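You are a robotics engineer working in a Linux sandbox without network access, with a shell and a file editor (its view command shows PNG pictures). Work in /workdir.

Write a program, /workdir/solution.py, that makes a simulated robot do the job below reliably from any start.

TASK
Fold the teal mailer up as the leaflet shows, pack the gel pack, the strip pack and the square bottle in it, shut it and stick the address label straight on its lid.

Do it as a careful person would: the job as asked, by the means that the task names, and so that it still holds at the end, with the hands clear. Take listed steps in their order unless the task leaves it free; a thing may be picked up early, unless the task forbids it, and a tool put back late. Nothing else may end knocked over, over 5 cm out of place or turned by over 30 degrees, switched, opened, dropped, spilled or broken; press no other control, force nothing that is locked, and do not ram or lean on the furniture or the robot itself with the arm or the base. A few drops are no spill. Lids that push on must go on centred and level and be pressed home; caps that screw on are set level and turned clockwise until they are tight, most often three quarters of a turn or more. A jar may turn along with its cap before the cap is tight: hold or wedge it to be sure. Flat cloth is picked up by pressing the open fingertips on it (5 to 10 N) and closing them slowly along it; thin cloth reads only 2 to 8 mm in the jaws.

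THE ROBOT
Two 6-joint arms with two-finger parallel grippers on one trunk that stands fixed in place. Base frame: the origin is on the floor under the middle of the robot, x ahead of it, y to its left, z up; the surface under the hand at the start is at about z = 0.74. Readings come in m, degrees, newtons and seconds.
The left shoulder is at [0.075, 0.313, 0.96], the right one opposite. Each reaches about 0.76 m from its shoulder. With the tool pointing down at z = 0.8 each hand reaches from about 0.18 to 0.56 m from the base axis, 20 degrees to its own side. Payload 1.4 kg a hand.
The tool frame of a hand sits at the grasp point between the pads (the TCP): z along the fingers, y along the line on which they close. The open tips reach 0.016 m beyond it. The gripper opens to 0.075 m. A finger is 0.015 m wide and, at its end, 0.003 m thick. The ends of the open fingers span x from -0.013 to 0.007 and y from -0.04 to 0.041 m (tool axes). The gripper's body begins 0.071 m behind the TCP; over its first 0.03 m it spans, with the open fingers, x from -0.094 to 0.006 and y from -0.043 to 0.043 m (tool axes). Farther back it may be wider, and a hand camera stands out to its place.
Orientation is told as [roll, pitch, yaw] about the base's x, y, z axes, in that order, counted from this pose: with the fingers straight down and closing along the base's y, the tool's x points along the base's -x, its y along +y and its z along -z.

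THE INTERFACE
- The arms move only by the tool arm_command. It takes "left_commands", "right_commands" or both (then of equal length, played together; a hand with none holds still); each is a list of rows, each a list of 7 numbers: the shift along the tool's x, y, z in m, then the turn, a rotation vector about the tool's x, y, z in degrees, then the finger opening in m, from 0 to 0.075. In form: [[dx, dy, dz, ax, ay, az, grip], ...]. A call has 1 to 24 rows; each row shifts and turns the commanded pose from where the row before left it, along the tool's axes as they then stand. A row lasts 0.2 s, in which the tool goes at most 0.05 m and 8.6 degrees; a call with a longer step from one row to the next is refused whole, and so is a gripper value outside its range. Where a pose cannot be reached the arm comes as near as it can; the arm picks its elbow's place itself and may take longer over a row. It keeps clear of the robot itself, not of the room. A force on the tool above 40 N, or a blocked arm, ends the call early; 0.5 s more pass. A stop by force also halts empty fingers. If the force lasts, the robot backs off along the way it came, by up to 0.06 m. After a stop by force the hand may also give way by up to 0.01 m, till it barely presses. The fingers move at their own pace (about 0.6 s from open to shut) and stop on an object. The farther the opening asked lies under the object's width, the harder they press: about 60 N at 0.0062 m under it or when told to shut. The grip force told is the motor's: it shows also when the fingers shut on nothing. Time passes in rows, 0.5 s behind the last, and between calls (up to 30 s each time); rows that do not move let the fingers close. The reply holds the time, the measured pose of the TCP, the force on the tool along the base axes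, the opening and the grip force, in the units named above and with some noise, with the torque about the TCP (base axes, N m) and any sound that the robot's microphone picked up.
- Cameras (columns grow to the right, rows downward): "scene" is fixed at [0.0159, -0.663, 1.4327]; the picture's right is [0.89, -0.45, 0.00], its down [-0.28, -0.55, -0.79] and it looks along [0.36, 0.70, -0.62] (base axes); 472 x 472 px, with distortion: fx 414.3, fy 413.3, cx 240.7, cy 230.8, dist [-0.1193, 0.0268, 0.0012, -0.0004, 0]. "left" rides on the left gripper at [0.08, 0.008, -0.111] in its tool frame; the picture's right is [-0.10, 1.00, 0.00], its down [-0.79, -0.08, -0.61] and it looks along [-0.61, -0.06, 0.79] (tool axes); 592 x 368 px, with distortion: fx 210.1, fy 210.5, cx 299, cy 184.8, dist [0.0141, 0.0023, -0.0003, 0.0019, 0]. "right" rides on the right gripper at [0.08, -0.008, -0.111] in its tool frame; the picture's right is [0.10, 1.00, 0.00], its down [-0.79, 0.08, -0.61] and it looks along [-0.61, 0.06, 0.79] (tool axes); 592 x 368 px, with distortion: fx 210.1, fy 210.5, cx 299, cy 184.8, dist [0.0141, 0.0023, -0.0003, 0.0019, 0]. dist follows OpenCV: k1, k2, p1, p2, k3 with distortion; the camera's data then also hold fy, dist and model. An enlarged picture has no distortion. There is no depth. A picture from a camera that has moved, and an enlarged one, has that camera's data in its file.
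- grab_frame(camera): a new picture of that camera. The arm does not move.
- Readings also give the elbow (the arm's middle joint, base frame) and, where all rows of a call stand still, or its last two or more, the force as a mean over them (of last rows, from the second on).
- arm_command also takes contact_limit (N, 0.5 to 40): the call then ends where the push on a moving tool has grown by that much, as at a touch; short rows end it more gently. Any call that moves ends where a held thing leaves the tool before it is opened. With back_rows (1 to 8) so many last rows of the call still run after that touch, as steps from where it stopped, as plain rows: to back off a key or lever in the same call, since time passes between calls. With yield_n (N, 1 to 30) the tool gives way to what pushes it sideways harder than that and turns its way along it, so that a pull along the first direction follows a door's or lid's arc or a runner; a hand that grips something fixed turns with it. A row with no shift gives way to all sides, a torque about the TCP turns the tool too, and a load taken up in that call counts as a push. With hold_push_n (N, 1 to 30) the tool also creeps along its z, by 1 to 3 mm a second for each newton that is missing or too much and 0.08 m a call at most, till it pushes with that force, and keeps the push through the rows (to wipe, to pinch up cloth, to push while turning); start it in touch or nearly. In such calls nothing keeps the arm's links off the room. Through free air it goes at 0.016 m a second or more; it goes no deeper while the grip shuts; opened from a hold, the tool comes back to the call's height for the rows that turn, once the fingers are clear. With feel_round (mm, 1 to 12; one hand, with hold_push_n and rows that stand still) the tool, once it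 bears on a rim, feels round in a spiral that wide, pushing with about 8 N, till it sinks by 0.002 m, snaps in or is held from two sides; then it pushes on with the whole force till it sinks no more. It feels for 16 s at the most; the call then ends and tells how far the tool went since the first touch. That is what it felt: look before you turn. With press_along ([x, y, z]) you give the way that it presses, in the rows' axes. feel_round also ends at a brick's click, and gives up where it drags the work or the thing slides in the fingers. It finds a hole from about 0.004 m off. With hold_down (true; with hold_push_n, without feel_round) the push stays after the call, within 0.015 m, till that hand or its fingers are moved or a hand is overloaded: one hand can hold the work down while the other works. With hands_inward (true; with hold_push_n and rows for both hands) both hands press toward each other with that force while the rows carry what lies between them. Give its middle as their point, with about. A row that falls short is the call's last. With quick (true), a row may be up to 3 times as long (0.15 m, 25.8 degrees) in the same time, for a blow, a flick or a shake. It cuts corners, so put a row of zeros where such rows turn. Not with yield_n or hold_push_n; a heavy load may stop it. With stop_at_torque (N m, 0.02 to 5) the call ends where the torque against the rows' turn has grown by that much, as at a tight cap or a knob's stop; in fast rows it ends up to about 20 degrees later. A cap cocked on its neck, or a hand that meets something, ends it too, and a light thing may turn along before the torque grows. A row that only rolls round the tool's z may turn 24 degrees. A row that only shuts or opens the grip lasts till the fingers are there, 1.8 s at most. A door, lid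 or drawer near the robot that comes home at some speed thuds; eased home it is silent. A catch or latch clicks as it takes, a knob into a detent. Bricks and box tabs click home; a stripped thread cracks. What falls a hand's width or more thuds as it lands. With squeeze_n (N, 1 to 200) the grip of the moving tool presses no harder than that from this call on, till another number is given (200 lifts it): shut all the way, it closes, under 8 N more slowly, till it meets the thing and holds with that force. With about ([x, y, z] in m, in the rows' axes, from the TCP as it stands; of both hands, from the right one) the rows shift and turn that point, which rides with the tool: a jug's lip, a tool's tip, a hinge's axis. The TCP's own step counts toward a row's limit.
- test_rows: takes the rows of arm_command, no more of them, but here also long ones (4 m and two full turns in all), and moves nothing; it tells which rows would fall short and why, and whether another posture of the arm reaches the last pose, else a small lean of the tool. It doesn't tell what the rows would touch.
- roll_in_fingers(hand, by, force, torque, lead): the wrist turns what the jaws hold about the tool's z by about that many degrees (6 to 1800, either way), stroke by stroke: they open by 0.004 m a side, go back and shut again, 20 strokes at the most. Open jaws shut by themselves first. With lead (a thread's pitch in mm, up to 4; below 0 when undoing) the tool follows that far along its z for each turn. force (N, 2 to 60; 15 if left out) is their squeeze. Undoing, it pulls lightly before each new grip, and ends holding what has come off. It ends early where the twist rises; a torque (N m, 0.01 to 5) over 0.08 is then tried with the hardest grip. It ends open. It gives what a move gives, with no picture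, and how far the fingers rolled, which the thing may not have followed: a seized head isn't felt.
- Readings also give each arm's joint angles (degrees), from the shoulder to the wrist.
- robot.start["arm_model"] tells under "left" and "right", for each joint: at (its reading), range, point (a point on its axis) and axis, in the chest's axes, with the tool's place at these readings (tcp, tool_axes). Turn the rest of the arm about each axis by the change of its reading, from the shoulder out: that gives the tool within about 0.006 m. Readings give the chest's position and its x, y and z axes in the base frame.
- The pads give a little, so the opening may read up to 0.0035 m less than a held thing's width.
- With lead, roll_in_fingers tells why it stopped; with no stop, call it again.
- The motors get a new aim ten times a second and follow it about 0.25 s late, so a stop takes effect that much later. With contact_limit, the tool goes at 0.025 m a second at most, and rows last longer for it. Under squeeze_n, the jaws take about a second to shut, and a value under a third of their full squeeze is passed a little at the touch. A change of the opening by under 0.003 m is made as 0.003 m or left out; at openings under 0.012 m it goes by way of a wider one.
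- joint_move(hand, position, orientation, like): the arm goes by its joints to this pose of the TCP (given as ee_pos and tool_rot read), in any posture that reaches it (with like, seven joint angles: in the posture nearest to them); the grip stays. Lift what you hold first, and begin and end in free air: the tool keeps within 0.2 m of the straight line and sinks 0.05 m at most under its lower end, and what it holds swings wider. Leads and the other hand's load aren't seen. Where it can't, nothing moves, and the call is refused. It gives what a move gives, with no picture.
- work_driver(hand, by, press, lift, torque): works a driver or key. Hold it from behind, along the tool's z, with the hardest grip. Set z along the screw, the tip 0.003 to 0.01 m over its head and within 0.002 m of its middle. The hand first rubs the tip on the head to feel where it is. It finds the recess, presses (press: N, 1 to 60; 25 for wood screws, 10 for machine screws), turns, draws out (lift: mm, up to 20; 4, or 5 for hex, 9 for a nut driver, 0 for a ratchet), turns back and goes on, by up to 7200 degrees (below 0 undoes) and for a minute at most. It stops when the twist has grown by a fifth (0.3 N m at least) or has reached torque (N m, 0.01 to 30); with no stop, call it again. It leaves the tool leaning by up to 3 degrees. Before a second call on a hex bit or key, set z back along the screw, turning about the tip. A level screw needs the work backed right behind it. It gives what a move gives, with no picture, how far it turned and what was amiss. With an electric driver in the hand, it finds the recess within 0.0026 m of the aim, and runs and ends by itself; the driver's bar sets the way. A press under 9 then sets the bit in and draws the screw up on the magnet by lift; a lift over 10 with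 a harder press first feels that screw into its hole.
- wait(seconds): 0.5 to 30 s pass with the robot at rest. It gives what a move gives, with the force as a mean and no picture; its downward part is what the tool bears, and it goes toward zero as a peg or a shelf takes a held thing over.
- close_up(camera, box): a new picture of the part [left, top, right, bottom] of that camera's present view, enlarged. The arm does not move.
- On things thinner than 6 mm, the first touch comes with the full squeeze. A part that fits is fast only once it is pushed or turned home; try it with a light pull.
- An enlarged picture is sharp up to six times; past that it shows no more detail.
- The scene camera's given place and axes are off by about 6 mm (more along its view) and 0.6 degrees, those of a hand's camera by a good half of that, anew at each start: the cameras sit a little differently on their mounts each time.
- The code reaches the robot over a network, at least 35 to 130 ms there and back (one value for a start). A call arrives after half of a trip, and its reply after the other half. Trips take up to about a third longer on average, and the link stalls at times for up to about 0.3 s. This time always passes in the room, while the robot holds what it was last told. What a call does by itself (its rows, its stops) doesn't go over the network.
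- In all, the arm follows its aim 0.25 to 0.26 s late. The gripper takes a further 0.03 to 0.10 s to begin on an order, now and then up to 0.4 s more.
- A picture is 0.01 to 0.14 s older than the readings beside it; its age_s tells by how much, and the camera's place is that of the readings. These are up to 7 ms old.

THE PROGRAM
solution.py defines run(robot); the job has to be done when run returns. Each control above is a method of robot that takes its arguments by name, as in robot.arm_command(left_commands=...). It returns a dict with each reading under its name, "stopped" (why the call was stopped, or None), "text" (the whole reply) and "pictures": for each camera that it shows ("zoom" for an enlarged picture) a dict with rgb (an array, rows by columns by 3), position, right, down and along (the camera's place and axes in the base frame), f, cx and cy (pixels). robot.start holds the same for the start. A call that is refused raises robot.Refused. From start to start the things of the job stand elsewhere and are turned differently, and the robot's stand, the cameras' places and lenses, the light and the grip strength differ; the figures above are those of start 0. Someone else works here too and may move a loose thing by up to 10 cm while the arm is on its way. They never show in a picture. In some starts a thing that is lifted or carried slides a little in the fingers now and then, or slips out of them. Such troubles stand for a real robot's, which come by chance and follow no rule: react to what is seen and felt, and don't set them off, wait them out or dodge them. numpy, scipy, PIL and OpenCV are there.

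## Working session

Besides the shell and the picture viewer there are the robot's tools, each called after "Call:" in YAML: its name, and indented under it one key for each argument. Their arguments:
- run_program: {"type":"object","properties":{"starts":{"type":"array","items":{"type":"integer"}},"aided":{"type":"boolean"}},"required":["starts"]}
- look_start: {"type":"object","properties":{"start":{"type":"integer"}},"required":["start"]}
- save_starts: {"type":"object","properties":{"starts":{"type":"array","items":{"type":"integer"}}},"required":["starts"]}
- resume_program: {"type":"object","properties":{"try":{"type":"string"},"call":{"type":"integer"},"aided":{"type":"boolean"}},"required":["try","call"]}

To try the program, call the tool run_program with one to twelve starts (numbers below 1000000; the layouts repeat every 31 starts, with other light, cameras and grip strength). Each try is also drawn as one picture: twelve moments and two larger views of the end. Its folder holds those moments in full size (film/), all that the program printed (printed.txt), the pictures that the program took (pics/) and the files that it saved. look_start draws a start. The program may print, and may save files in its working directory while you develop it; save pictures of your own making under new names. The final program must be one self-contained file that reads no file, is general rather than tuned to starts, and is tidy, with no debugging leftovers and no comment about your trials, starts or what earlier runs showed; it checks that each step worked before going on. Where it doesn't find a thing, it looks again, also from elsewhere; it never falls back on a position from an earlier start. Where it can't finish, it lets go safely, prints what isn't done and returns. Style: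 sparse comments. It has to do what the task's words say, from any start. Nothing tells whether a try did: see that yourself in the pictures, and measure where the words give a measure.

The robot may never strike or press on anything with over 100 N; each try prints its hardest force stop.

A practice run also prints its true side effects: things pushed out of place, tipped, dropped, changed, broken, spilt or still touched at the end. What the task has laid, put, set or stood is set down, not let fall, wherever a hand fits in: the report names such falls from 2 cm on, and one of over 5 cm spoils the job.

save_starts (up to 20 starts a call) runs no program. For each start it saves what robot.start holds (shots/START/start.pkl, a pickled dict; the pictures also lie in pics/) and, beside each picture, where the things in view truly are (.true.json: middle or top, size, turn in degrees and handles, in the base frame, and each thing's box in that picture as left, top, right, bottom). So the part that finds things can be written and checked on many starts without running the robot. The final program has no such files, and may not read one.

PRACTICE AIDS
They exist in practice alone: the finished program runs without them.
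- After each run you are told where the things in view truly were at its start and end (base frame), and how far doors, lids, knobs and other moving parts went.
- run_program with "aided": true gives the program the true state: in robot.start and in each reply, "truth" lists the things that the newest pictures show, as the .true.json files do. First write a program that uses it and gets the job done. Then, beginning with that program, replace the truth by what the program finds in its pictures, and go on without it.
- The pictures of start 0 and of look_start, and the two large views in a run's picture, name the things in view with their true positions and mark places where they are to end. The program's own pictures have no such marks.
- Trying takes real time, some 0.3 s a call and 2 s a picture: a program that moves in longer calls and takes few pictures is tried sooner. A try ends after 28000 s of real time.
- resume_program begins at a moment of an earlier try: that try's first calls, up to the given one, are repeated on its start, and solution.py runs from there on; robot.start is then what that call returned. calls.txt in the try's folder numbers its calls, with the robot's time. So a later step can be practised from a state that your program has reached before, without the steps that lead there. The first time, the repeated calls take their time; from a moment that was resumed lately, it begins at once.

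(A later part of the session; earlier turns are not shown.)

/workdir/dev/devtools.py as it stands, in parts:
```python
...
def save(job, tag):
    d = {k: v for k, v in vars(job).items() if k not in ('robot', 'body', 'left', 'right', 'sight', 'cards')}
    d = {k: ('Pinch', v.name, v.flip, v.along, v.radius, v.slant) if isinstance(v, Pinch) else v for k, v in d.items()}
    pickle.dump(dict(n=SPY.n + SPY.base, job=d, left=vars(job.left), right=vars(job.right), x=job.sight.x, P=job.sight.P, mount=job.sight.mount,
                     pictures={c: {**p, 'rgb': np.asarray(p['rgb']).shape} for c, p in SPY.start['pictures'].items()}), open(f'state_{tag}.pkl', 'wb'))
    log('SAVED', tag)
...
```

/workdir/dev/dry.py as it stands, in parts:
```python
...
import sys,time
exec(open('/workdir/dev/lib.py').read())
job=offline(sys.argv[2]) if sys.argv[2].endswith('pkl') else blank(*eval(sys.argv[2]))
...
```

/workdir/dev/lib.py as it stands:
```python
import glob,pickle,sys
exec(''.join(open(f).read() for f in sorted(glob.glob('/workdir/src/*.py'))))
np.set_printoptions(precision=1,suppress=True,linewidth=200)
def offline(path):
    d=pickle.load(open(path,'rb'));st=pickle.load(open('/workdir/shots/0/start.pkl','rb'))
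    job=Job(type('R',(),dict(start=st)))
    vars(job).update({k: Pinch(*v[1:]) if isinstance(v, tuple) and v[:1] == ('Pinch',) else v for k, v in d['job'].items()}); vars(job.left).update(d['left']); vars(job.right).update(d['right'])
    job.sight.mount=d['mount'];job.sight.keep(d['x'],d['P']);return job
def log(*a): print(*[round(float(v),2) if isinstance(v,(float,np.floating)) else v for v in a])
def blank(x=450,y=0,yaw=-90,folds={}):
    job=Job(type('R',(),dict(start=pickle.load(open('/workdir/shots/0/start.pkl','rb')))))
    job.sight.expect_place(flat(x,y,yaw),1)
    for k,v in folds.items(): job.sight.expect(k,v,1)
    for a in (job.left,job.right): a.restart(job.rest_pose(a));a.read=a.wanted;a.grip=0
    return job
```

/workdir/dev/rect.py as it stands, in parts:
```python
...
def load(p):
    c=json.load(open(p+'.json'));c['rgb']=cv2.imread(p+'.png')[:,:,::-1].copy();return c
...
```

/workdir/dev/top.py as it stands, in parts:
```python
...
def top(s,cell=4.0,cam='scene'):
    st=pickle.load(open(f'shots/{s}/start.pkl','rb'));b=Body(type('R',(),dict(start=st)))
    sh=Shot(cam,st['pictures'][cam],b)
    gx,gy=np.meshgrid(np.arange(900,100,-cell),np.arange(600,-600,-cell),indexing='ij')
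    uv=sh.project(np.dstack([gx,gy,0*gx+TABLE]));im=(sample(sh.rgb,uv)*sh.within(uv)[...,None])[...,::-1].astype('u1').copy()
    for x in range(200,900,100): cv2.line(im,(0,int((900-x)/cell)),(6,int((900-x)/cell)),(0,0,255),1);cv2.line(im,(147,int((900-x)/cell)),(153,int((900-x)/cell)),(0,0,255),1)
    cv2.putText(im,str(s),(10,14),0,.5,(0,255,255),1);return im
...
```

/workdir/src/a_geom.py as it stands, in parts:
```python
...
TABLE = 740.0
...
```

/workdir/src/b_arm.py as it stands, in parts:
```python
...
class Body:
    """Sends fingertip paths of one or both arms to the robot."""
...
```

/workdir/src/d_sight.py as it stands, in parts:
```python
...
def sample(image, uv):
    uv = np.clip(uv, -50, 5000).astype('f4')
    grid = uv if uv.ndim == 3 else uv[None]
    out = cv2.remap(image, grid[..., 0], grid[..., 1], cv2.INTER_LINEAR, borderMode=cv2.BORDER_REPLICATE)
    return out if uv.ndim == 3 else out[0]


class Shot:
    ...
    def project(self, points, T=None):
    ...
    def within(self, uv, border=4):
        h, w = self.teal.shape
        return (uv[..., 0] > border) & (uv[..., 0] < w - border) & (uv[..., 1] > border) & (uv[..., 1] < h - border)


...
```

View /workdir/pics/m.png

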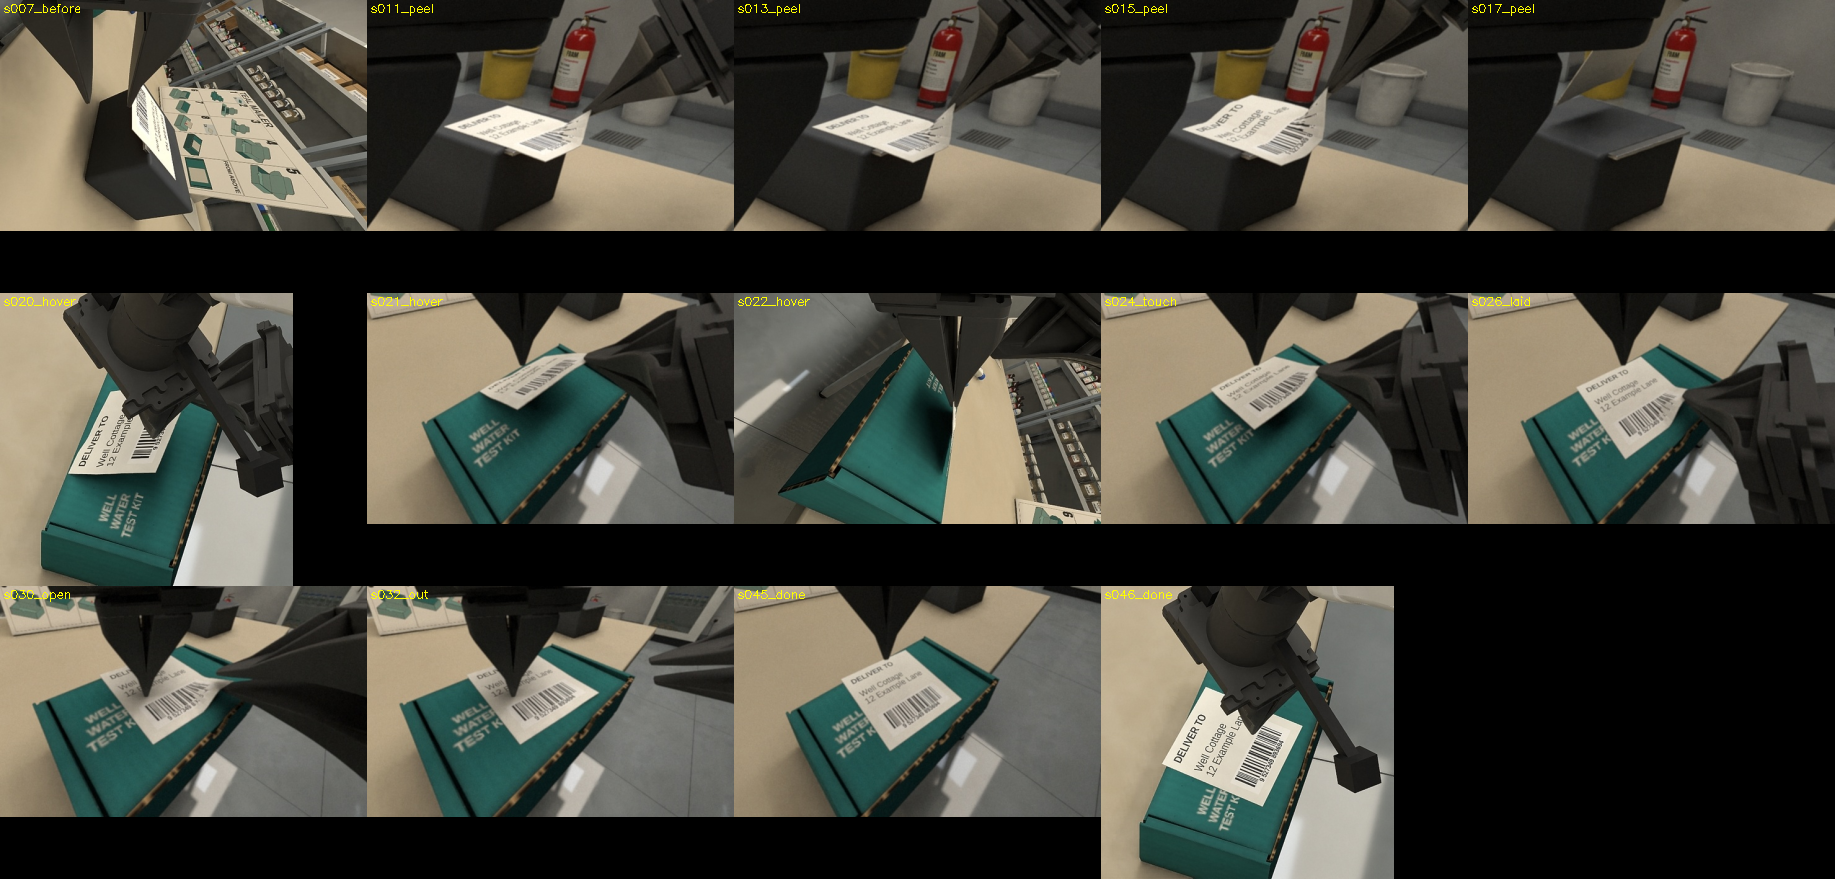

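```bash
cd /workdir; rm -f pics/m.png; cat dev/trunk.py | head -22; cat > /tmp/t.py <<'E'
exec(open('/workdir/dev/lib.py').read())
tiles=[];E=[]
gx,gy=np.meshgrid(np.arange(900,0,-5.),np.arange(800,-800,-5.),indexing='ij')
for s in range(31):
    st=pickle.load(open(f'shots/{s}/start.pkl','rb'));body=Body(type('R',(),dict(start=st)))
    sh=Shot('scene',st['pictures']['scene'],body)
    uv=sh.project(np.dstack([gx,gy,0*gx+TABLE]));im=sample(sh.rgb,uv)*sh.within(uv)[...,None]
    r,g,b=cv2.split(im);t=((r>1.1*b)&(g>70)).astype(float)
    d=(t[:-1]-t[1:]).sum(1);d=np.convolve(d,[1,1,1],'same');k=d[90:].argmax()+90;e=gx[k,0]-2.5;E.append(e)
    im=np.ascontiguousarray(im[...,::-1]).astype('u1');cv2.line(im,(0,k),(20,k),(0,0,255),1);cv2.putText(im,f'{s} {e:.0f}',(3,14),0,.5,(0,255,255),1);tiles.append(im)
print(sorted(zip(map(int,E),range(31))))
tiles+= [0*tiles[0]]*4
cv2.imwrite('pics/m.png',np.vstack([np.hstack(tiles[i:i+5]) for i in range(0,35,5)]))
E
python3 /tmp/t.py
```

```text
exec(open('dev/lib.py').read())
import re
d=pickle.load(open('runs/027_start0/probe.pkl','rb'))
hit=[];free=[]
for A,t in d:
    if t.startswith('every'): free.append(shifted(A,(-250,0,0)))
    elif 'row 1' not in t and "robot's body" in t:
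        m=re.search(r'short by ([\d.]+) m and ([\d.]+) deg',t)
        if float(m[2])<3: hit.append(shifted(A,(-250+1000*float(m[1]),0,0)))
print(len(hit),len(free))
C=np.array([(87,-8,-136),(-44,-6,-195),(-37,-2,-59)],float)

def sd(v): return np.linalg.norm(np.maximum(v,0),axis=1)+np.minimum(v.max(1),0)
def dist(T,p):
    c=apply(T,C)
    a=sd(np.c_[c[:,0]-p[0],c[:,2]-p[1]])
    b=sd(np.c_[c[:,0]-p[2],abs(abs(c[:,1])-300)-p[3],c[:,2]-p[4]])
    return (np.minimum(a,b)-p[5:8]).min()
def res(p): return np.r_[[dist(T,p) for T in hit],[min(0,dist(T,p)) for T in free],.3*(p-p0)]
p0=np.array([150,850,150,60,950,30,48,90.])
r=least_squares(res,p0,loss='soft_l1',f_scale=8);print(r.x,np.percentile([dist(T,r.x) for T in hit],[0,5,25,50,75,95,100]),np.percentile([dist(T,r.x) for T in free],[0,5,25]))
[(142, 12), (152, 30), (197, 18), (202, 7), (207, 8), (207, 17), (207, 20), (207, 21), (217, 4), (232, 15), (242, 0), (242, 5), (247, 24), (257, 23), (267, 22), (272, 27), (287, 3), (292, 1), (297, 2), (297, 9), (297, 10), (302, 16), (302, 19), (307, 13), (307, 25), (307, 26), (312, 11), (337, 29), (342, 14), (342, 28), (357, 6)]
```

View /workdir/pics/m.png

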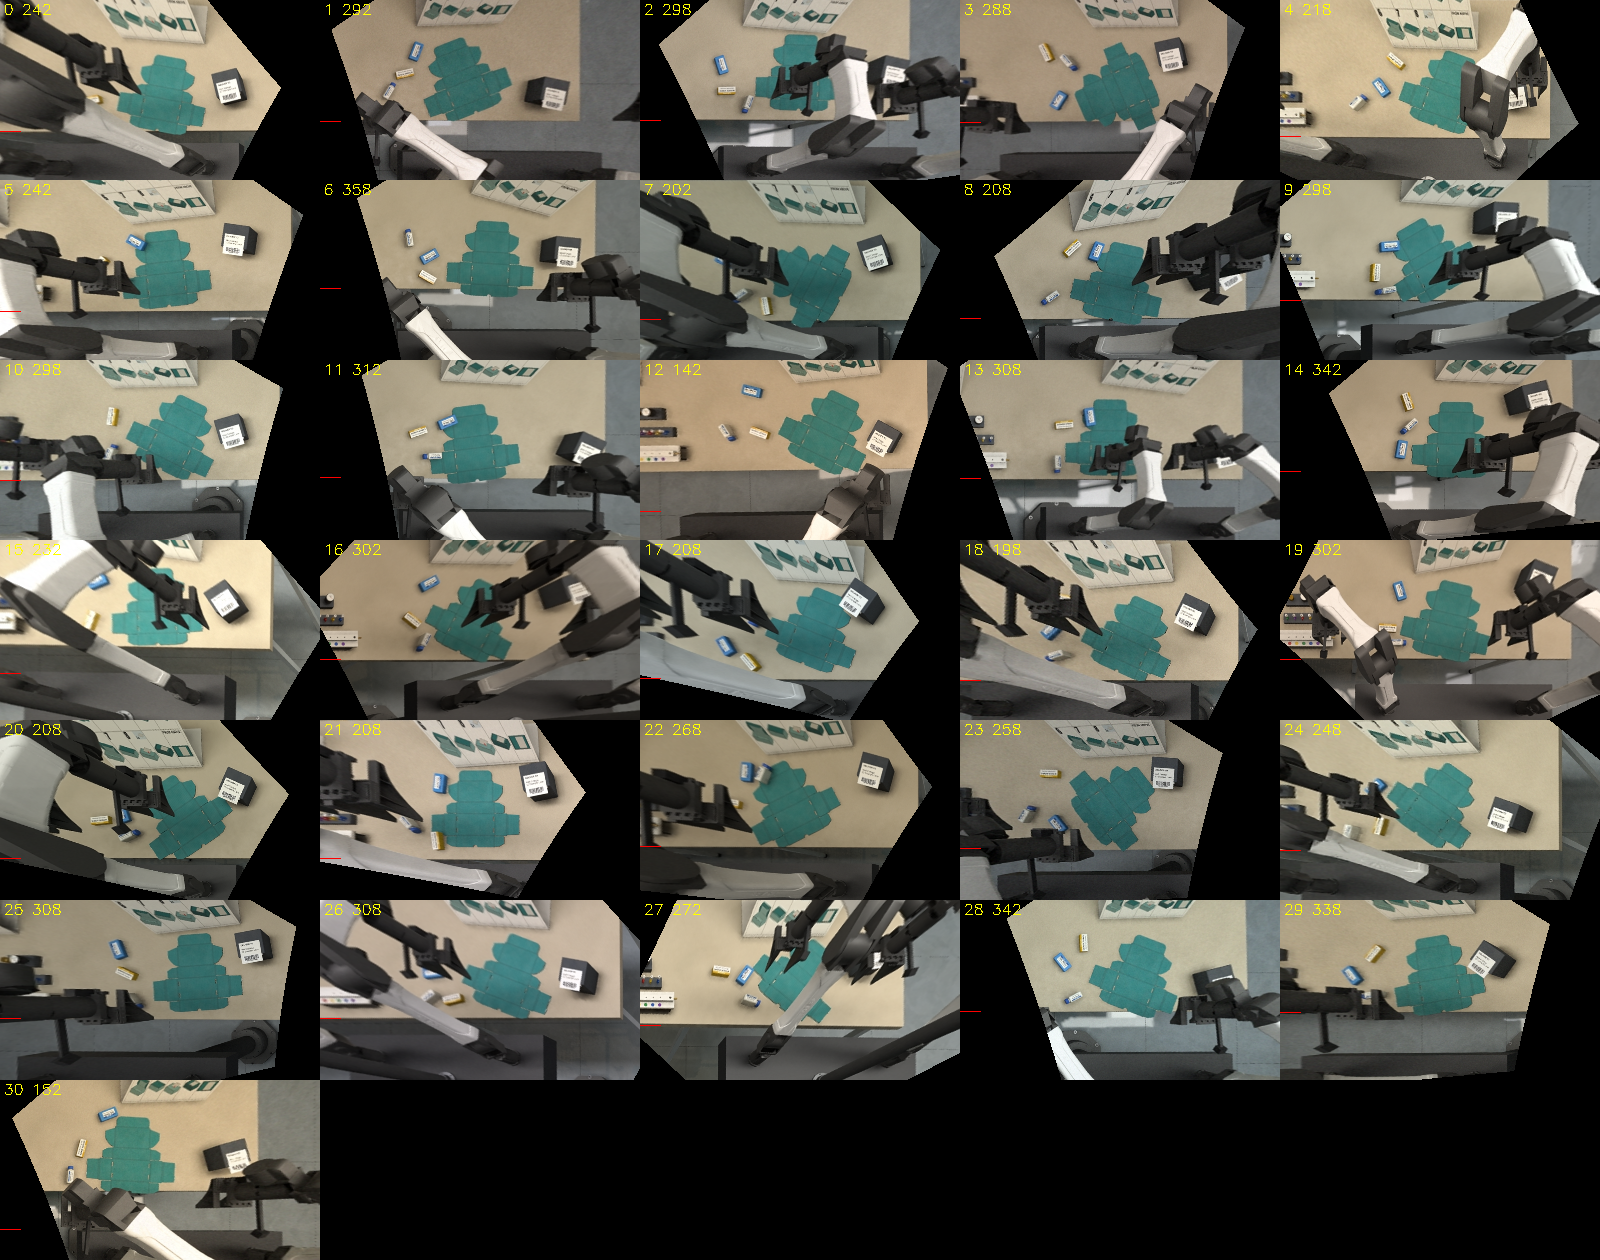

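```bash
cd /workdir; for n in 008 009 010 011 012 013 014 015 016; do d=$(ls -d runs/${n}_* | head -1); echo "== $d"; grep -v -E "calib|fit |blank|real" $d/log.txt | cut -c1-170 | head -7; done
```

```text
== runs/008_start4
[19] ('front ear', 1) 10 40 10 [152.2 -78.9   0.3] [133.7   3. ]F[1. 1.]-0,0 [133.6   4.6]F[ 0. -0.]-0,0 [134.5   5.9]F[-0. -1.]-0,0 [132.8  10.2]F[-0. -2.]-0,0 [132.5  1
[38] ('front ear', 1) 25 60 10 [150.5 -76.5   2.1] [142.4   0.5]F[6. 7.]-0,0 [142.3   0.8]F[3. 1.]-0,0 [142.1   2.5]F[ 1. -2.]1,0 [135.3   8.5]F[-1. -1.]1,0 [134.8  12.5]
[51] ('front ear', 1) 0 0 10 [151.  -78.4   0.9] [147.1  -0.5]F[3. 4.]1,0 [145.2  -0. ]F[3. 1.]1,0 [145.1   1.4]F[ 2. -1.]2,0 [144.7   3.3]F[ 3. -1.]4,0 [144.3   7.9]F[ 2
[57]    ! arm_command None ["right hand out of reach, approached as far as the arm can: row 1 (row 1: the arm would meet the robot's body; short by 0.005 m and 0.0 degree
[58]    ! arm_command None ["right hand out of reach, approached as far as the arm can: row 1 (row 1: the arm would meet the robot's body; short by 0.006 m and 0.0 degree
[65] ('front ear', 1) 15 0 10 [151.3 -74.6   4.9] [134.3   4.2]F[1. 1.]-0,0 [135.1   5.4]F[ 1. -1.]-0,0 [135.3   8.2]F[ 1. -1.]-0,0 [134.   12.6]F[-1. -1.]-0,0 [133.2  16
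[78] ('front ear', 1) 20 40 18 [151.  -77.7   5. ] [126.1   4.4]F[1. 1.]-0,0 [127.8   5.1]F[-0. -0.]-0,0 [126.7   8.6]F[-1. -2.]-0,0 [125.7  12.3]F[-0. -2.]-0,0 [124.5  1
== runs/009_start4
[16] ('back ear', 1) 90 13 0 20 [149.7  77.7  -1. ] aim [148.3  73.6  -5.3] [142.1  -1.2]F[6. 3.]-0,0 [142.1  -0.7]F[ 5. -0.]0,0 [141.9  -0.2]F[ 4. -1.]0,0 [141.8   1.8]F
[17]    after [0.369, -0.012, 0.741] -109.0 t0 
[29] ('back ear', 1) 90 0 0 20 [147.9  77.9  -1.3] aim [150.1  74.7  -5.6] [142.   -1.6]F[3. 1.]0,0 [142.1  -0. ]F[ 4. -0.]1,0 [141.9   1.3]F[4. 0.]3,0 [141.6   4. ]F[ 4.
[30]    after [0.369, -0.012, 0.741] -109.0 t0 beR=8
[44] ('back ear', 1) 90 5 50 20 [148.3  77.6  -0.9] aim [148.1  73.1  -6.3] [142.3  -0. ]F[5. 2.]9,0 [142.1   1.4]F[5. 0.]10,0 [141.9   4. ]F[4. 0.]13,0 [141.3   6.1]F[ 4
[45]    after [0.37, -0.012, 0.741] -109.0 t0 beR=15
[57] ('back ear', 1) 90 15 50 20 [149.3  77.2  -0.8] aim [150.3  74.5  -4.6] [138.3  -0.7]F[6. 3.]15,0 [138.2   0.7]F[3. 1.]16,0 [137.8   2.5]F[ 4. -0.]19,0 [136.8   5. ]
== runs/010_start4
[6] scoop 0,0 r at [126.6  75.7  23.2] aim [119.5  77.   30. ] F [-1.6  1.8 -1.4] w 0.0
[7] free 0,0
[8] 0,0
[10] arc 90 0 0,0 -> 0,0 r at [100.7  79.1  32.9] aim [98. 77. 30.] F [ 2.  -1.5  1. ] w 0.0
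[12] arc 90 0 0,0 -> 0,0 r at [100.2  80.1  33.4] aim [98. 77. 30.] F [ 2.7 -1.4  0.5] w 0.0
[15] arc 90 30 0,0 -> 0,0 r at [100.1  80.2  32.8] aim [98. 77. 30.] F [ 2.1 -1.6  0.2] w 0.0
[17] arc 120 0 0,0 -> 0,0 r at [86.9 79.5 28.3] aim [84.  77.  26.2] F [ 1.  -0.6 -0. ] w 0.0
== runs/011_start4
[8] scoop [151.3  79.3  -2.1] [145.5  77.5  -1.8] 0,0 r at [125.8  75.1  21.6] aim [119.8  77.   28. ] F [ 0.1  0.1 -1.7] w 0.0
[10] arc 90 0 0,0 -> 0,0 r at [100.4  80.2  32.6] aim [98. 77. 30.] F [ 1.6 -1.5 -0. ] w 0.0
[12] arc 90 0 0,0 -> 0,0 r at [101.   78.6  31.8] aim [98. 77. 30.] F [ 2.1 -1.2  0.7] w 0.0
[15] arc 90 20 0,0 -> 0,0 r at [101.1  79.   32. ] aim [98. 77. 30.] F [ 1.5 -2.2  0.2] w 0.0
[17] arc 120 0 0,0 -> 0,0 r at [86.8 79.2 28.6] aim [84.  77.  26.2] F [ 2.3 -2.3  0.3] w 0.0
[19] arc 150 0 0,0 -> 0,0 r at [77.5 78.1 18.9] aim [73.8 77.  16. ] F [ 1.3 -1.8  0.2] w 0.0
[21] arc 185 0 0,0 -> 0,0 r at [73.6 79.   3.2] aim [70.1 77.  -0.4] F [ 1.6 -0.9  0.2] w 0.0
== runs/012_start4
[18] ('back ear', 1) 0 
    (8,-11)->[ 5.  -2.3]F[1. 5.] 0.0
    (-22,-7)->[-1.1 -1.8]F[6. 3.] -0.0
    (-22,-3)->[-1.2 -1.5]F[5. 1.] -0.0
    (-22,0)->[-1.1 -1.3]F[5. 0.] 0.2
    (-22,3)->[-1.2 -0.7]F[5. 0.] 0.8
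    (-22,6)->[-1.2  0.6]F[ 4. -1.] 1.7
== runs/013_start4
[12] ('back ear', 1) 35 
    0->[145.2   1.6]F[ 5. -0.] 3,0
    15->[144.9   2.9]F[ 8. -0.] 4,0
    30->[144.3   6.4]F[ 7. -1.] 8,0
    45->[143.3   9.6]F[8. 1.] 12,0
    60->[142.7  12.2]F[9. 1.] 15,0
    75->[141.3  15.8]F[9. 2.] 20,0
== runs/014_start0
[63] clock: 87.2
left_ee_pos: [0.2997, 0.2734, 0.9519]
left_tool_rot: [0.4, -24.6, -44.9]
left_force: [-0.5, 0.0, -0.1]
left_ft_torque: [0.01, -0.03, 0.05]
left_grip_width: 0.0
left_gripper_force: 46.4
== runs/015_start4
[26] l at [-50.9  -2.4   0.5] goal [-50.   0.   3.] F [  0.1  -0.1 -19.7] w 0.0
[26] SAVED cal
[27] r at [154.1  77.3  20.1] goal [154.  77.  20.] F [ 0.1 -0.5 -2.5] w 0.0
[35] ('back ear', 1) 8 
    0->[139.    0.4]F[-6.8 -0.9] 1,0
    10->[138.1   4.6]F[-6.3  3.2] 6,0
    20->[135.8  12.5]F[-6.   2.8] 14,0
== runs/016_start4
[8] 2 90 0 [218.9  -1.5] [218.5   5.3]1,1,2 [217.9  12.5]2,2,4 [210.3  20.1]1,1,-0 rest 1,1,-0
[15] 3 90 0 [218.3  -1.2] [218.    5.8]1,2,3 [217.1  12.5]2,3,5 [216.1  18.4]4,4,6 rest 1,1,0
[22] 4.5 90 0 [217.7  -1.5] [217.5   6.2]2,2,2 [216.6  11.8]3,3,3 [215.5  18.2]4,4,5 rest 1,0,0
[29] 3 90 -10 [219.1  -0.7] [218.7   5.5]1,2,2 [217.7  12.1]3,3,4 [216.7  18.2]4,5,5 rest 1,0,-0
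[36] 3 90 12 [216.7  -0. ] [216.5   7.7]1,1,3 [211.6  15.4]1,1,0 [209.1  21.3]1,1,0 rest 1,1,0
[43] 3 15 0 [222.1  -1.3] [221.5   6.1]1,1,3 [220.8  12.5]2,3,5 [219.8  19.8]4,4,7 rest 1,0,0
[50] 3 15 -12 [222.9   0.2] [222.3   5.9]1,1,2 [221.5  12.6]2,3,4 [220.3  18.7]4,4,5 rest 1,1,0
```

```bash
cd /workdir; for f in 6 7 8 9 10 11 12; do echo "--- e$f"; grep -v "^    def \(H\|tip\|ang\)\|S=job\|def experiment" exp/e$f.py | cut -c1-170 | head -11; done
```

```text
--- e6
    job.go(L,shifted(L.aim,(0,0,-25)))
    def scoop(name,y,hinge,edge,push,angles):
        job.go(R,H(edge+11,y,50))
        job.body.jump(R,H(edge+11,y,20))
        S.expect_place(S.place,3);S.fit([S.shoot('right')])
        job.go(R,H(edge+11,y,-8),H(edge+3-push*.6,y,-5),H(edge+3-push,y,-2),speed=40)
        r=edge-hinge;out=[]
        for a in angles:
            job.go(R,H(hinge+3+(r-push)*cos(a)-7*sin(a),y,(r-push)*sin(a)+7*cos(a)),speed=30)
            out.append(f"{a}->{tip()[[0,2]]}F{(S.place[:3,:3].T@R.force)[[0,2]].round(0)} {ang(name)}")
        log(name[0],push,'\n    '+'\n    '.join(out))
--- e7
    rec=[];rng=np.random.default_rng(1)
    def note(tag):
        r=SPY.last
        for a in (L,R):
            rec.append(dict(tag=tag,side=a.side,sent=a.sent,read=a.read,F=np.array(r[a.name+'_force']),M=np.array(r[a.name+'_ft_torque']),mean=a.force,q=r[a.name+'_joint 
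    job.body.move({arm: [(job.rest_pose(arm), 0)] for arm in (L,R)}, speed=200)
    P={a:hand((330,170*a.side,880),-50*a.side,0) for a in (L,R)}
    for k in range(30):
        big=k%3==0
        for a in (L,R):
            if big: P[a]=hand(vec(350,190*a.side,890)+rng.uniform(-1,1,3)*(90,50,30),-50*a.side+rng.uniform(-30,30),rng.uniform(0,25),-50*a.side+rng.uniform(-60,60))
--- e8
    job.survey()
    B=S.place
    job.go(L,B@hand((-50,0,40),-10+45,10,10),B@hand((-50,0,3),-10+45,10,10))
    job.go(L,Aim(L.goal,0,(0,0,-20)));log(state(job,L))
    save(job,'cal')
    def F(x,z): return S.place[:3,:3]@vec(x,0,z)
    def scoop(name,y,hinge,edge,push,angles):
        job.go(R,H(edge+11,y,50),H(edge+11,y,20));log(state(job,R))
        S.expect_place(S.place,3);S.fit([S.shoot('right')])
        job.go(R,Aim(H(edge+9,y,0),0,F(0,-1.5)),Aim(H(edge+3,y,0),0,F(-2,-1)),Aim(H(edge+3,y,0),0,F(-push,0)),speed=40)
        r=edge-hinge;out=[]
--- e9
    def F(x,z): return S.place[:3,:3]@vec(x,0,z)
    def scoop(name,y,hinge,edge,push,angles,yaw=90,lean=0,off=3):
        def H(x,y,z): return S.place@hand((x,y,z),yaw,lean,180)
        job.go(R,H(edge+11,y,40),H(edge+11,y,20))
        S.expect_place(S.place,3);S.fit([S.shoot('right')])
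        job.go(R,Aim(H(edge+off+5,y,0),0,F(0,-1.5)),Aim(H(edge+off,y,0),0,F(-2,-1)),Aim(H(edge+off,y,0),0,F(-push,-.5)),speed=40)
        r=edge-hinge;out=[f'{tip()[[0,2]]}']
        for a in angles:
            job.go(R,Aim(H(hinge+off+r*cos(a),y,r*sin(a)),0,F(-push*cos(a),-push*sin(a))),speed=30)
            out.append(f"{tip()[[0,2]]}{ang(name)}")
            if true_folds()[name[0]]<2 and a>15: break
--- e10
    def F(x,z): return S.place[:3,:3]@vec(x,0,z)
    def hold(x,y):
        T=S.place@hand((x,y,3),60,30,0)
        job.go(L,shifted(L.goal,(0,0,20)),shifted(T,(0,0,20)),T,Aim(T,0,(0,0,-12)));log(state(job,L))
    def scoop(name,y,hinge,edge,push,angles,off=3):
        job.go(R,H(edge+11,y,40,-6),H(edge+11,y,20,-6))
        S.expect_place(S.place,3);S.fit([S.shoot('right')])
        job.go(R,Aim(H(edge+off+5,y,0,-6),0,F(0,-1.5)),Aim(H(edge+off,y,0,-6),0,F(-2,-1)),Aim(H(edge+off,y,0,-6),0,F(-push,-.5)),speed=40)
        r=edge-hinge;out=[f'{tip()[[0,2]]}']
        for a in angles:
            job.go(R,Aim(H(hinge+off+r*cos(a),y,r*sin(a),-6),0,F(-push*cos(a)-a/40*sin(a),-push*sin(a)+a/40*cos(a))),speed=30)
--- e11
def anchored(R,local,p): return pose(vec(*p)-R@vec(*local),R)
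    def PL(): return S.place@pose(R=turn(Z*180))
    job.go(R,shifted(R.goal,(0,0,40)),PL()@hand((200,0,90),0))
    def F(x,z): return PL()[:3,:3]@vec(x,0,z)
    def hold(x,y):
        T=PL()@hand((x,y,3),-60,25,0)
        job.go(L,shifted(L.goal,(0,0,20)),shifted(T,(0,0,20)),T,Aim(T,0,(0,0,-12)));log(state(job,L))
    def pry(name,E,w,y=0,s=1,rise=13,push=3.2):
        d=w+3;A=(5,s*d/2,0);B=(5,-s*d/2,0);roll=np.degrees(np.arcsin(rise/d));sk=np.degrees(np.arcsin(8/d))
        def P(local,x,yy,z,skew,ro,lean): return PL()@anchored(turn(Z*s*skew)@turn(X*s*ro)@turn(Y*lean)@DOWN,local,(x,yy,z))
        ya,yb=y+s*d/2,y-s*d/2
--- e12
    job.survey()
    def F(x,y,z): return S.place[:3,:3]@vec(x,y,z)
    goal=flat(372,0,-90)
    G=hand((40,-10,3),90,10,90)
    job.go(R,Aim(S.place@shifted(G,(0,0,40)),70),S.place@G,Aim(S.place@G,70,(0,0,-6)));log(state(job,R))
    d=unit(goal[:3,3]-S.place[:3,3]);start=R.at;B=S.place
    job.go(R,Aim(S.place@G,70,d*2.5+(0,0,-6)),Aim(goal@G,70,d*2.5+(0,0,-6)),speed=60);log(state(job,R),truth_line())
    end=R.at
    job.go(R,Aim(end,70,(0,0,-3)),shifted(end,(0,0,5)),Aim(shifted(end,(0,0,70)),0))
    S.expect_place(end@inv(start)@B,6);log(S.place[:3,3],S.fit([S.shoot('right')]),S.place[:3,3],truth_line())
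    job.go(R,H(150,0,100))
```

```bash
cd /workdir; for n in 017 018 019 020 021 022 023 024 025 026; do d=$(ls -d runs/${n}_* | head -1); e=""; for f in exp/e1[0-9].py exp/e2[0-2].py; do python3 - "$d/solution.py" $f <<'E' && e="$e $f"
import sys
sys.exit(0 if open(sys.argv[2]).read() in open(sys.argv[1]).read() else 1)
E
done; echo "== $d $e"; grep -v -E "calib|fit |blank|real|SAVED" $d/log.txt | cut -c1-190 | head -5; done
```

```text
== runs/017_start4  exp/e10.py
[2] l at [110.6  -2.3   3.1] goal [112.  -0.   3.] F [  1.2  -0.1 -12.7] w 0.0
[12] 4 [218.1  -0.6] [217.2   8.6]4,5,-0F[-3.3  3.8] [214.5  18.4]9,10,-0F[-3.3  3.1] [195.5  28.9]0,-0,0F[-1.   1.5] [187.3  35.2]0,-0,0F[-0.2  3.7] [180.7  42. ]0,-0,0F[-0.2  3.3] [174.9  
[13] -0,0,-0
[14] 15 -0,0,-0 r at [199.5   1.4  14.6] goal [200.3   0.   13.9] F [ 0.4 -0.1  0.8] w 0.0
[15] 40 -0,0,-0 r at [190.4   1.8  31.9] goal [193.1   0.   30. ] F [0.4 0.  1.2] w 0.0
== runs/018_start4 
[2] l at [38.7 -1.8  2.3] goal [40. -0.  3.] F [  1.2  -0.1 -13. ] w 0.0
[5]    0,-0,0 [219.3  14.   -0.2] [227. -14.   0.] [-4.1 -0.  -3.7]
[6]    2,3,4 [217.9  14.   12.8] [225.  -11.   -0.1] [-5.3  3.2 -6.9]
[7]    ! arm_command None ['right hand out of reach, approached as far as the arm can: row 4 (row 4: joint 6 at its end (1 is at the shoulder); short by 0.005 m and 3.0 degrees)']
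[7]    0,0,-0 [214.4  14.4  13.3] [218.5 -11.2   0.3] [16.6 -5.8 16.4]
== runs/019_start4  exp/e11.py
[4] r at [-34.5  -2.    2.1] goal [-40.   0.   3.] F [ -1.7  -0.7 -14.2] w 0.0
[7]    -0,-0,0 [215.7  19.2  -1.4] [223.7  -8.7  -1.9] [-3.  -0.4 -2.2]
[8]    1,1,0 [209.4  14.   15.1] [216.2 -11.1   2.1] [-1.6 -0.1  0.7]
[8] Traceback (most recent call last):
  File "solution.py", line 737, in run
== runs/020_start2  exp/e12.py
[25] r at [ 42.7 -12.    0.7] goal [ 40. -10.   3.] F [-0.3  0.3 -7.8] w 69.7
[26] r at [ 45.8 -94.7   2. ] goal [ 43.7 -93.4   3. ] F [ 0.2 -2.3 -5.4] w 69.7 [0.416, 0.007, 0.742] -93.0 t0 
[28] [373.2   0.6 740. ] 0.27 [373.2   0.6 740. ] [0.416, 0.007, 0.742] -93.0 t0 
[30] l at [-41.2  -1.6   1.4] goal [-40.   0.   3.] F [  1.   -0.3 -13.3] w 0.0
[32]    ! arm_command None ["right hand out of reach, approached as far as the arm can: row 2 (row 2: the arm would meet the robot's body; short by 0.016 m and 0.0 degrees)"]
== runs/021_start21 
[0] (-300, 735, 0, 0, 0, "right hand would fall short: row 2 (row 2: the arm would meet the robot's body; short by 0.155 m and 0.0 degrees; no clear posture reaches the last pose from here)"
[0] (-300, 735, 90, 0, 0, "right hand would fall short: row 2 (row 2: the arm would meet the robot's body; short by 0.128 m and 0.0 degrees; no clear posture reaches the last pose from here)
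[0] (-300, 735, -60, 0, 0, "right hand would fall short: row 2 (row 2: the arm would meet the robot's body; short by 0.125 m and 0.0 degrees; no clear posture reaches the last pose from here
[0] (-300, 735, 45, 30, 45, "right hand would fall short: row 2 (row 2: the arm would meet the robot's body; short by 0.177 m and 0.0 degrees; no clear posture reaches the last pose from her
== runs/022_start107  exp/e14.py
[25] l at [-58.2  28.4  -0.3] goal [-55.  30.   3.] F [  1.4   0.  -16.4] w 0.0
[28] r at [  58.1 -102.     1.6] goal [  50.  -114.3    0. ] F [-1.6  4.9 -0.4] w 0.0
[29] scoop 7 ['1'] r at [ 30.7 -70.4  24.1] goal [  50.  -112.7   14.9] F [0.1 0.9 0.6] w 0.0
[30] rest 1 [0.441, -0.062, 0.741] -88.0 t0 front=1
[33] r at [ 51.2 -96.6   2.1] goal [  50.  -114.3    0. ] F [-0.9  4.2 -0.3] w 0.0
== runs/023_start14  exp/e15.py
[27] l at [-47.3  -2.4  -0.2] goal [-45.  -0.   3.] F [  1.   -0.  -19.3] w 69.1
[35] scoop 1 3 0 [144.1  -0.5] [144.    3.7]4,-0 [143.5   6.7]8,-0 [142.9  10.3]11,-0 [124.8  19.7]0,0 rest 0,0
[44] scoop 1 5 0 [142.9  -0.7] [142.8   1.5]2,-0 [142.2   6.9]8,-0 [141.5  10.1]12,-0 [140.   16.5]20,-0 [121.7  22.6]4,-0 rest 4,-0
[54] scoop 1 8 0 [141.8  -0.8] [141.6   0.8]4,-0 [141.1   6. ]10,0 [139.7  11.1]17,-0 [139.3  12.4]18,-0 [137.8  17.3]24,-0 [134.   24.2]34,-0 rest 12,-0
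[56] 18,0
== runs/024_start14  exp/e16.py
[2]    ! arm_command stopped in row 21 (left hand): the arm was blocked (hand on something outside); the commanded pose is now the measured one ['stops so far: 1', 'stopped in row 21 (left h
[2] l at [24.4 38.9  5.7] goal [24.4 38.9  5.7] F [0. 0. 0.] w 0.0
[3]    ! arm_command None ['stops so far: 1']
[5]    ! arm_command None ['stops so far: 1']
[6]    ! arm_command None ['stops so far: 1']
== runs/025_start14  exp/e17.py
[9] wedge ('outer', 1) 58 2 0 [ 4.2 -0.4] [-0.5 -0.1]0,-0,0 [-0.9 -0.2]0,-0,0 [-2.  -0.2]0,-0,0 [-2.8 -0. ]0,-0,0 rest 0,-0,0 [0.434, -0.06, 0.741] -91.0 t0 
[17] wedge ('outer', 1) 58 6 0 [ 5.1 -0.5] [ 4.  -1.8]0,-0,0 [ 2.6 -1.4]0,-0,0 [-1.3 -1.4]0,0,0 [-2.8 -0.8]0,0,0 rest 0,0,0 [0.434, -0.059, 0.741] -91.0 t0 
[25] wedge ('outer', 1) 45 3 0 [ 0.8 -0.6] [ 0.8 -1. ]-0,0,0 [-0.5 -0.5]-0,0,0 [-1.5 -0.1]-0,0,0 [-2.6 -0.1]0,0,0 rest 0,0,0 [0.434, -0.059, 0.741] -91.0 t0 
[33] wedge ('outer', 1) 64 3 0 [4.4 0.2] [ 3.  -0.5]0,0,0 [-2.5  0.1]0,0,0 [-2.8 -0. ]0,0,0 [-4.   0.3]0,0,0 rest 0,-0,0 [0.433, -0.058, 0.741] -91.0 t0 
[41] wedge ('outer', 1) 60 4 20 [7.9 7.4] [7.8 5.8]0,-0,0 [1.5 6.1]0,-0,0 [-5.3  7.2]0,-0,0 [-10.5   9.3]0,-0,0 rest 0,-0,0 [0.433, -0.058, 0.741] -91.0 t0 
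== runs/026_start14  exp/e18.py
[2] l at [-24.2  21.8   0.1] goal [-20.  25.   3.] F [  0.9   0.2 -16.5] w 0.0
[3]    ! arm_command None ["right hand out of reach, approached as far as the arm can: row 10 (row 10: the arm would meet the robot's body; short by 0.01 m and 0.0 degrees)"]
[3] Traceback (most recent call last):
  File "solution.py", line 809, in run
    experiment(restore(BLOB) if BLOB else Job(SPY))
```

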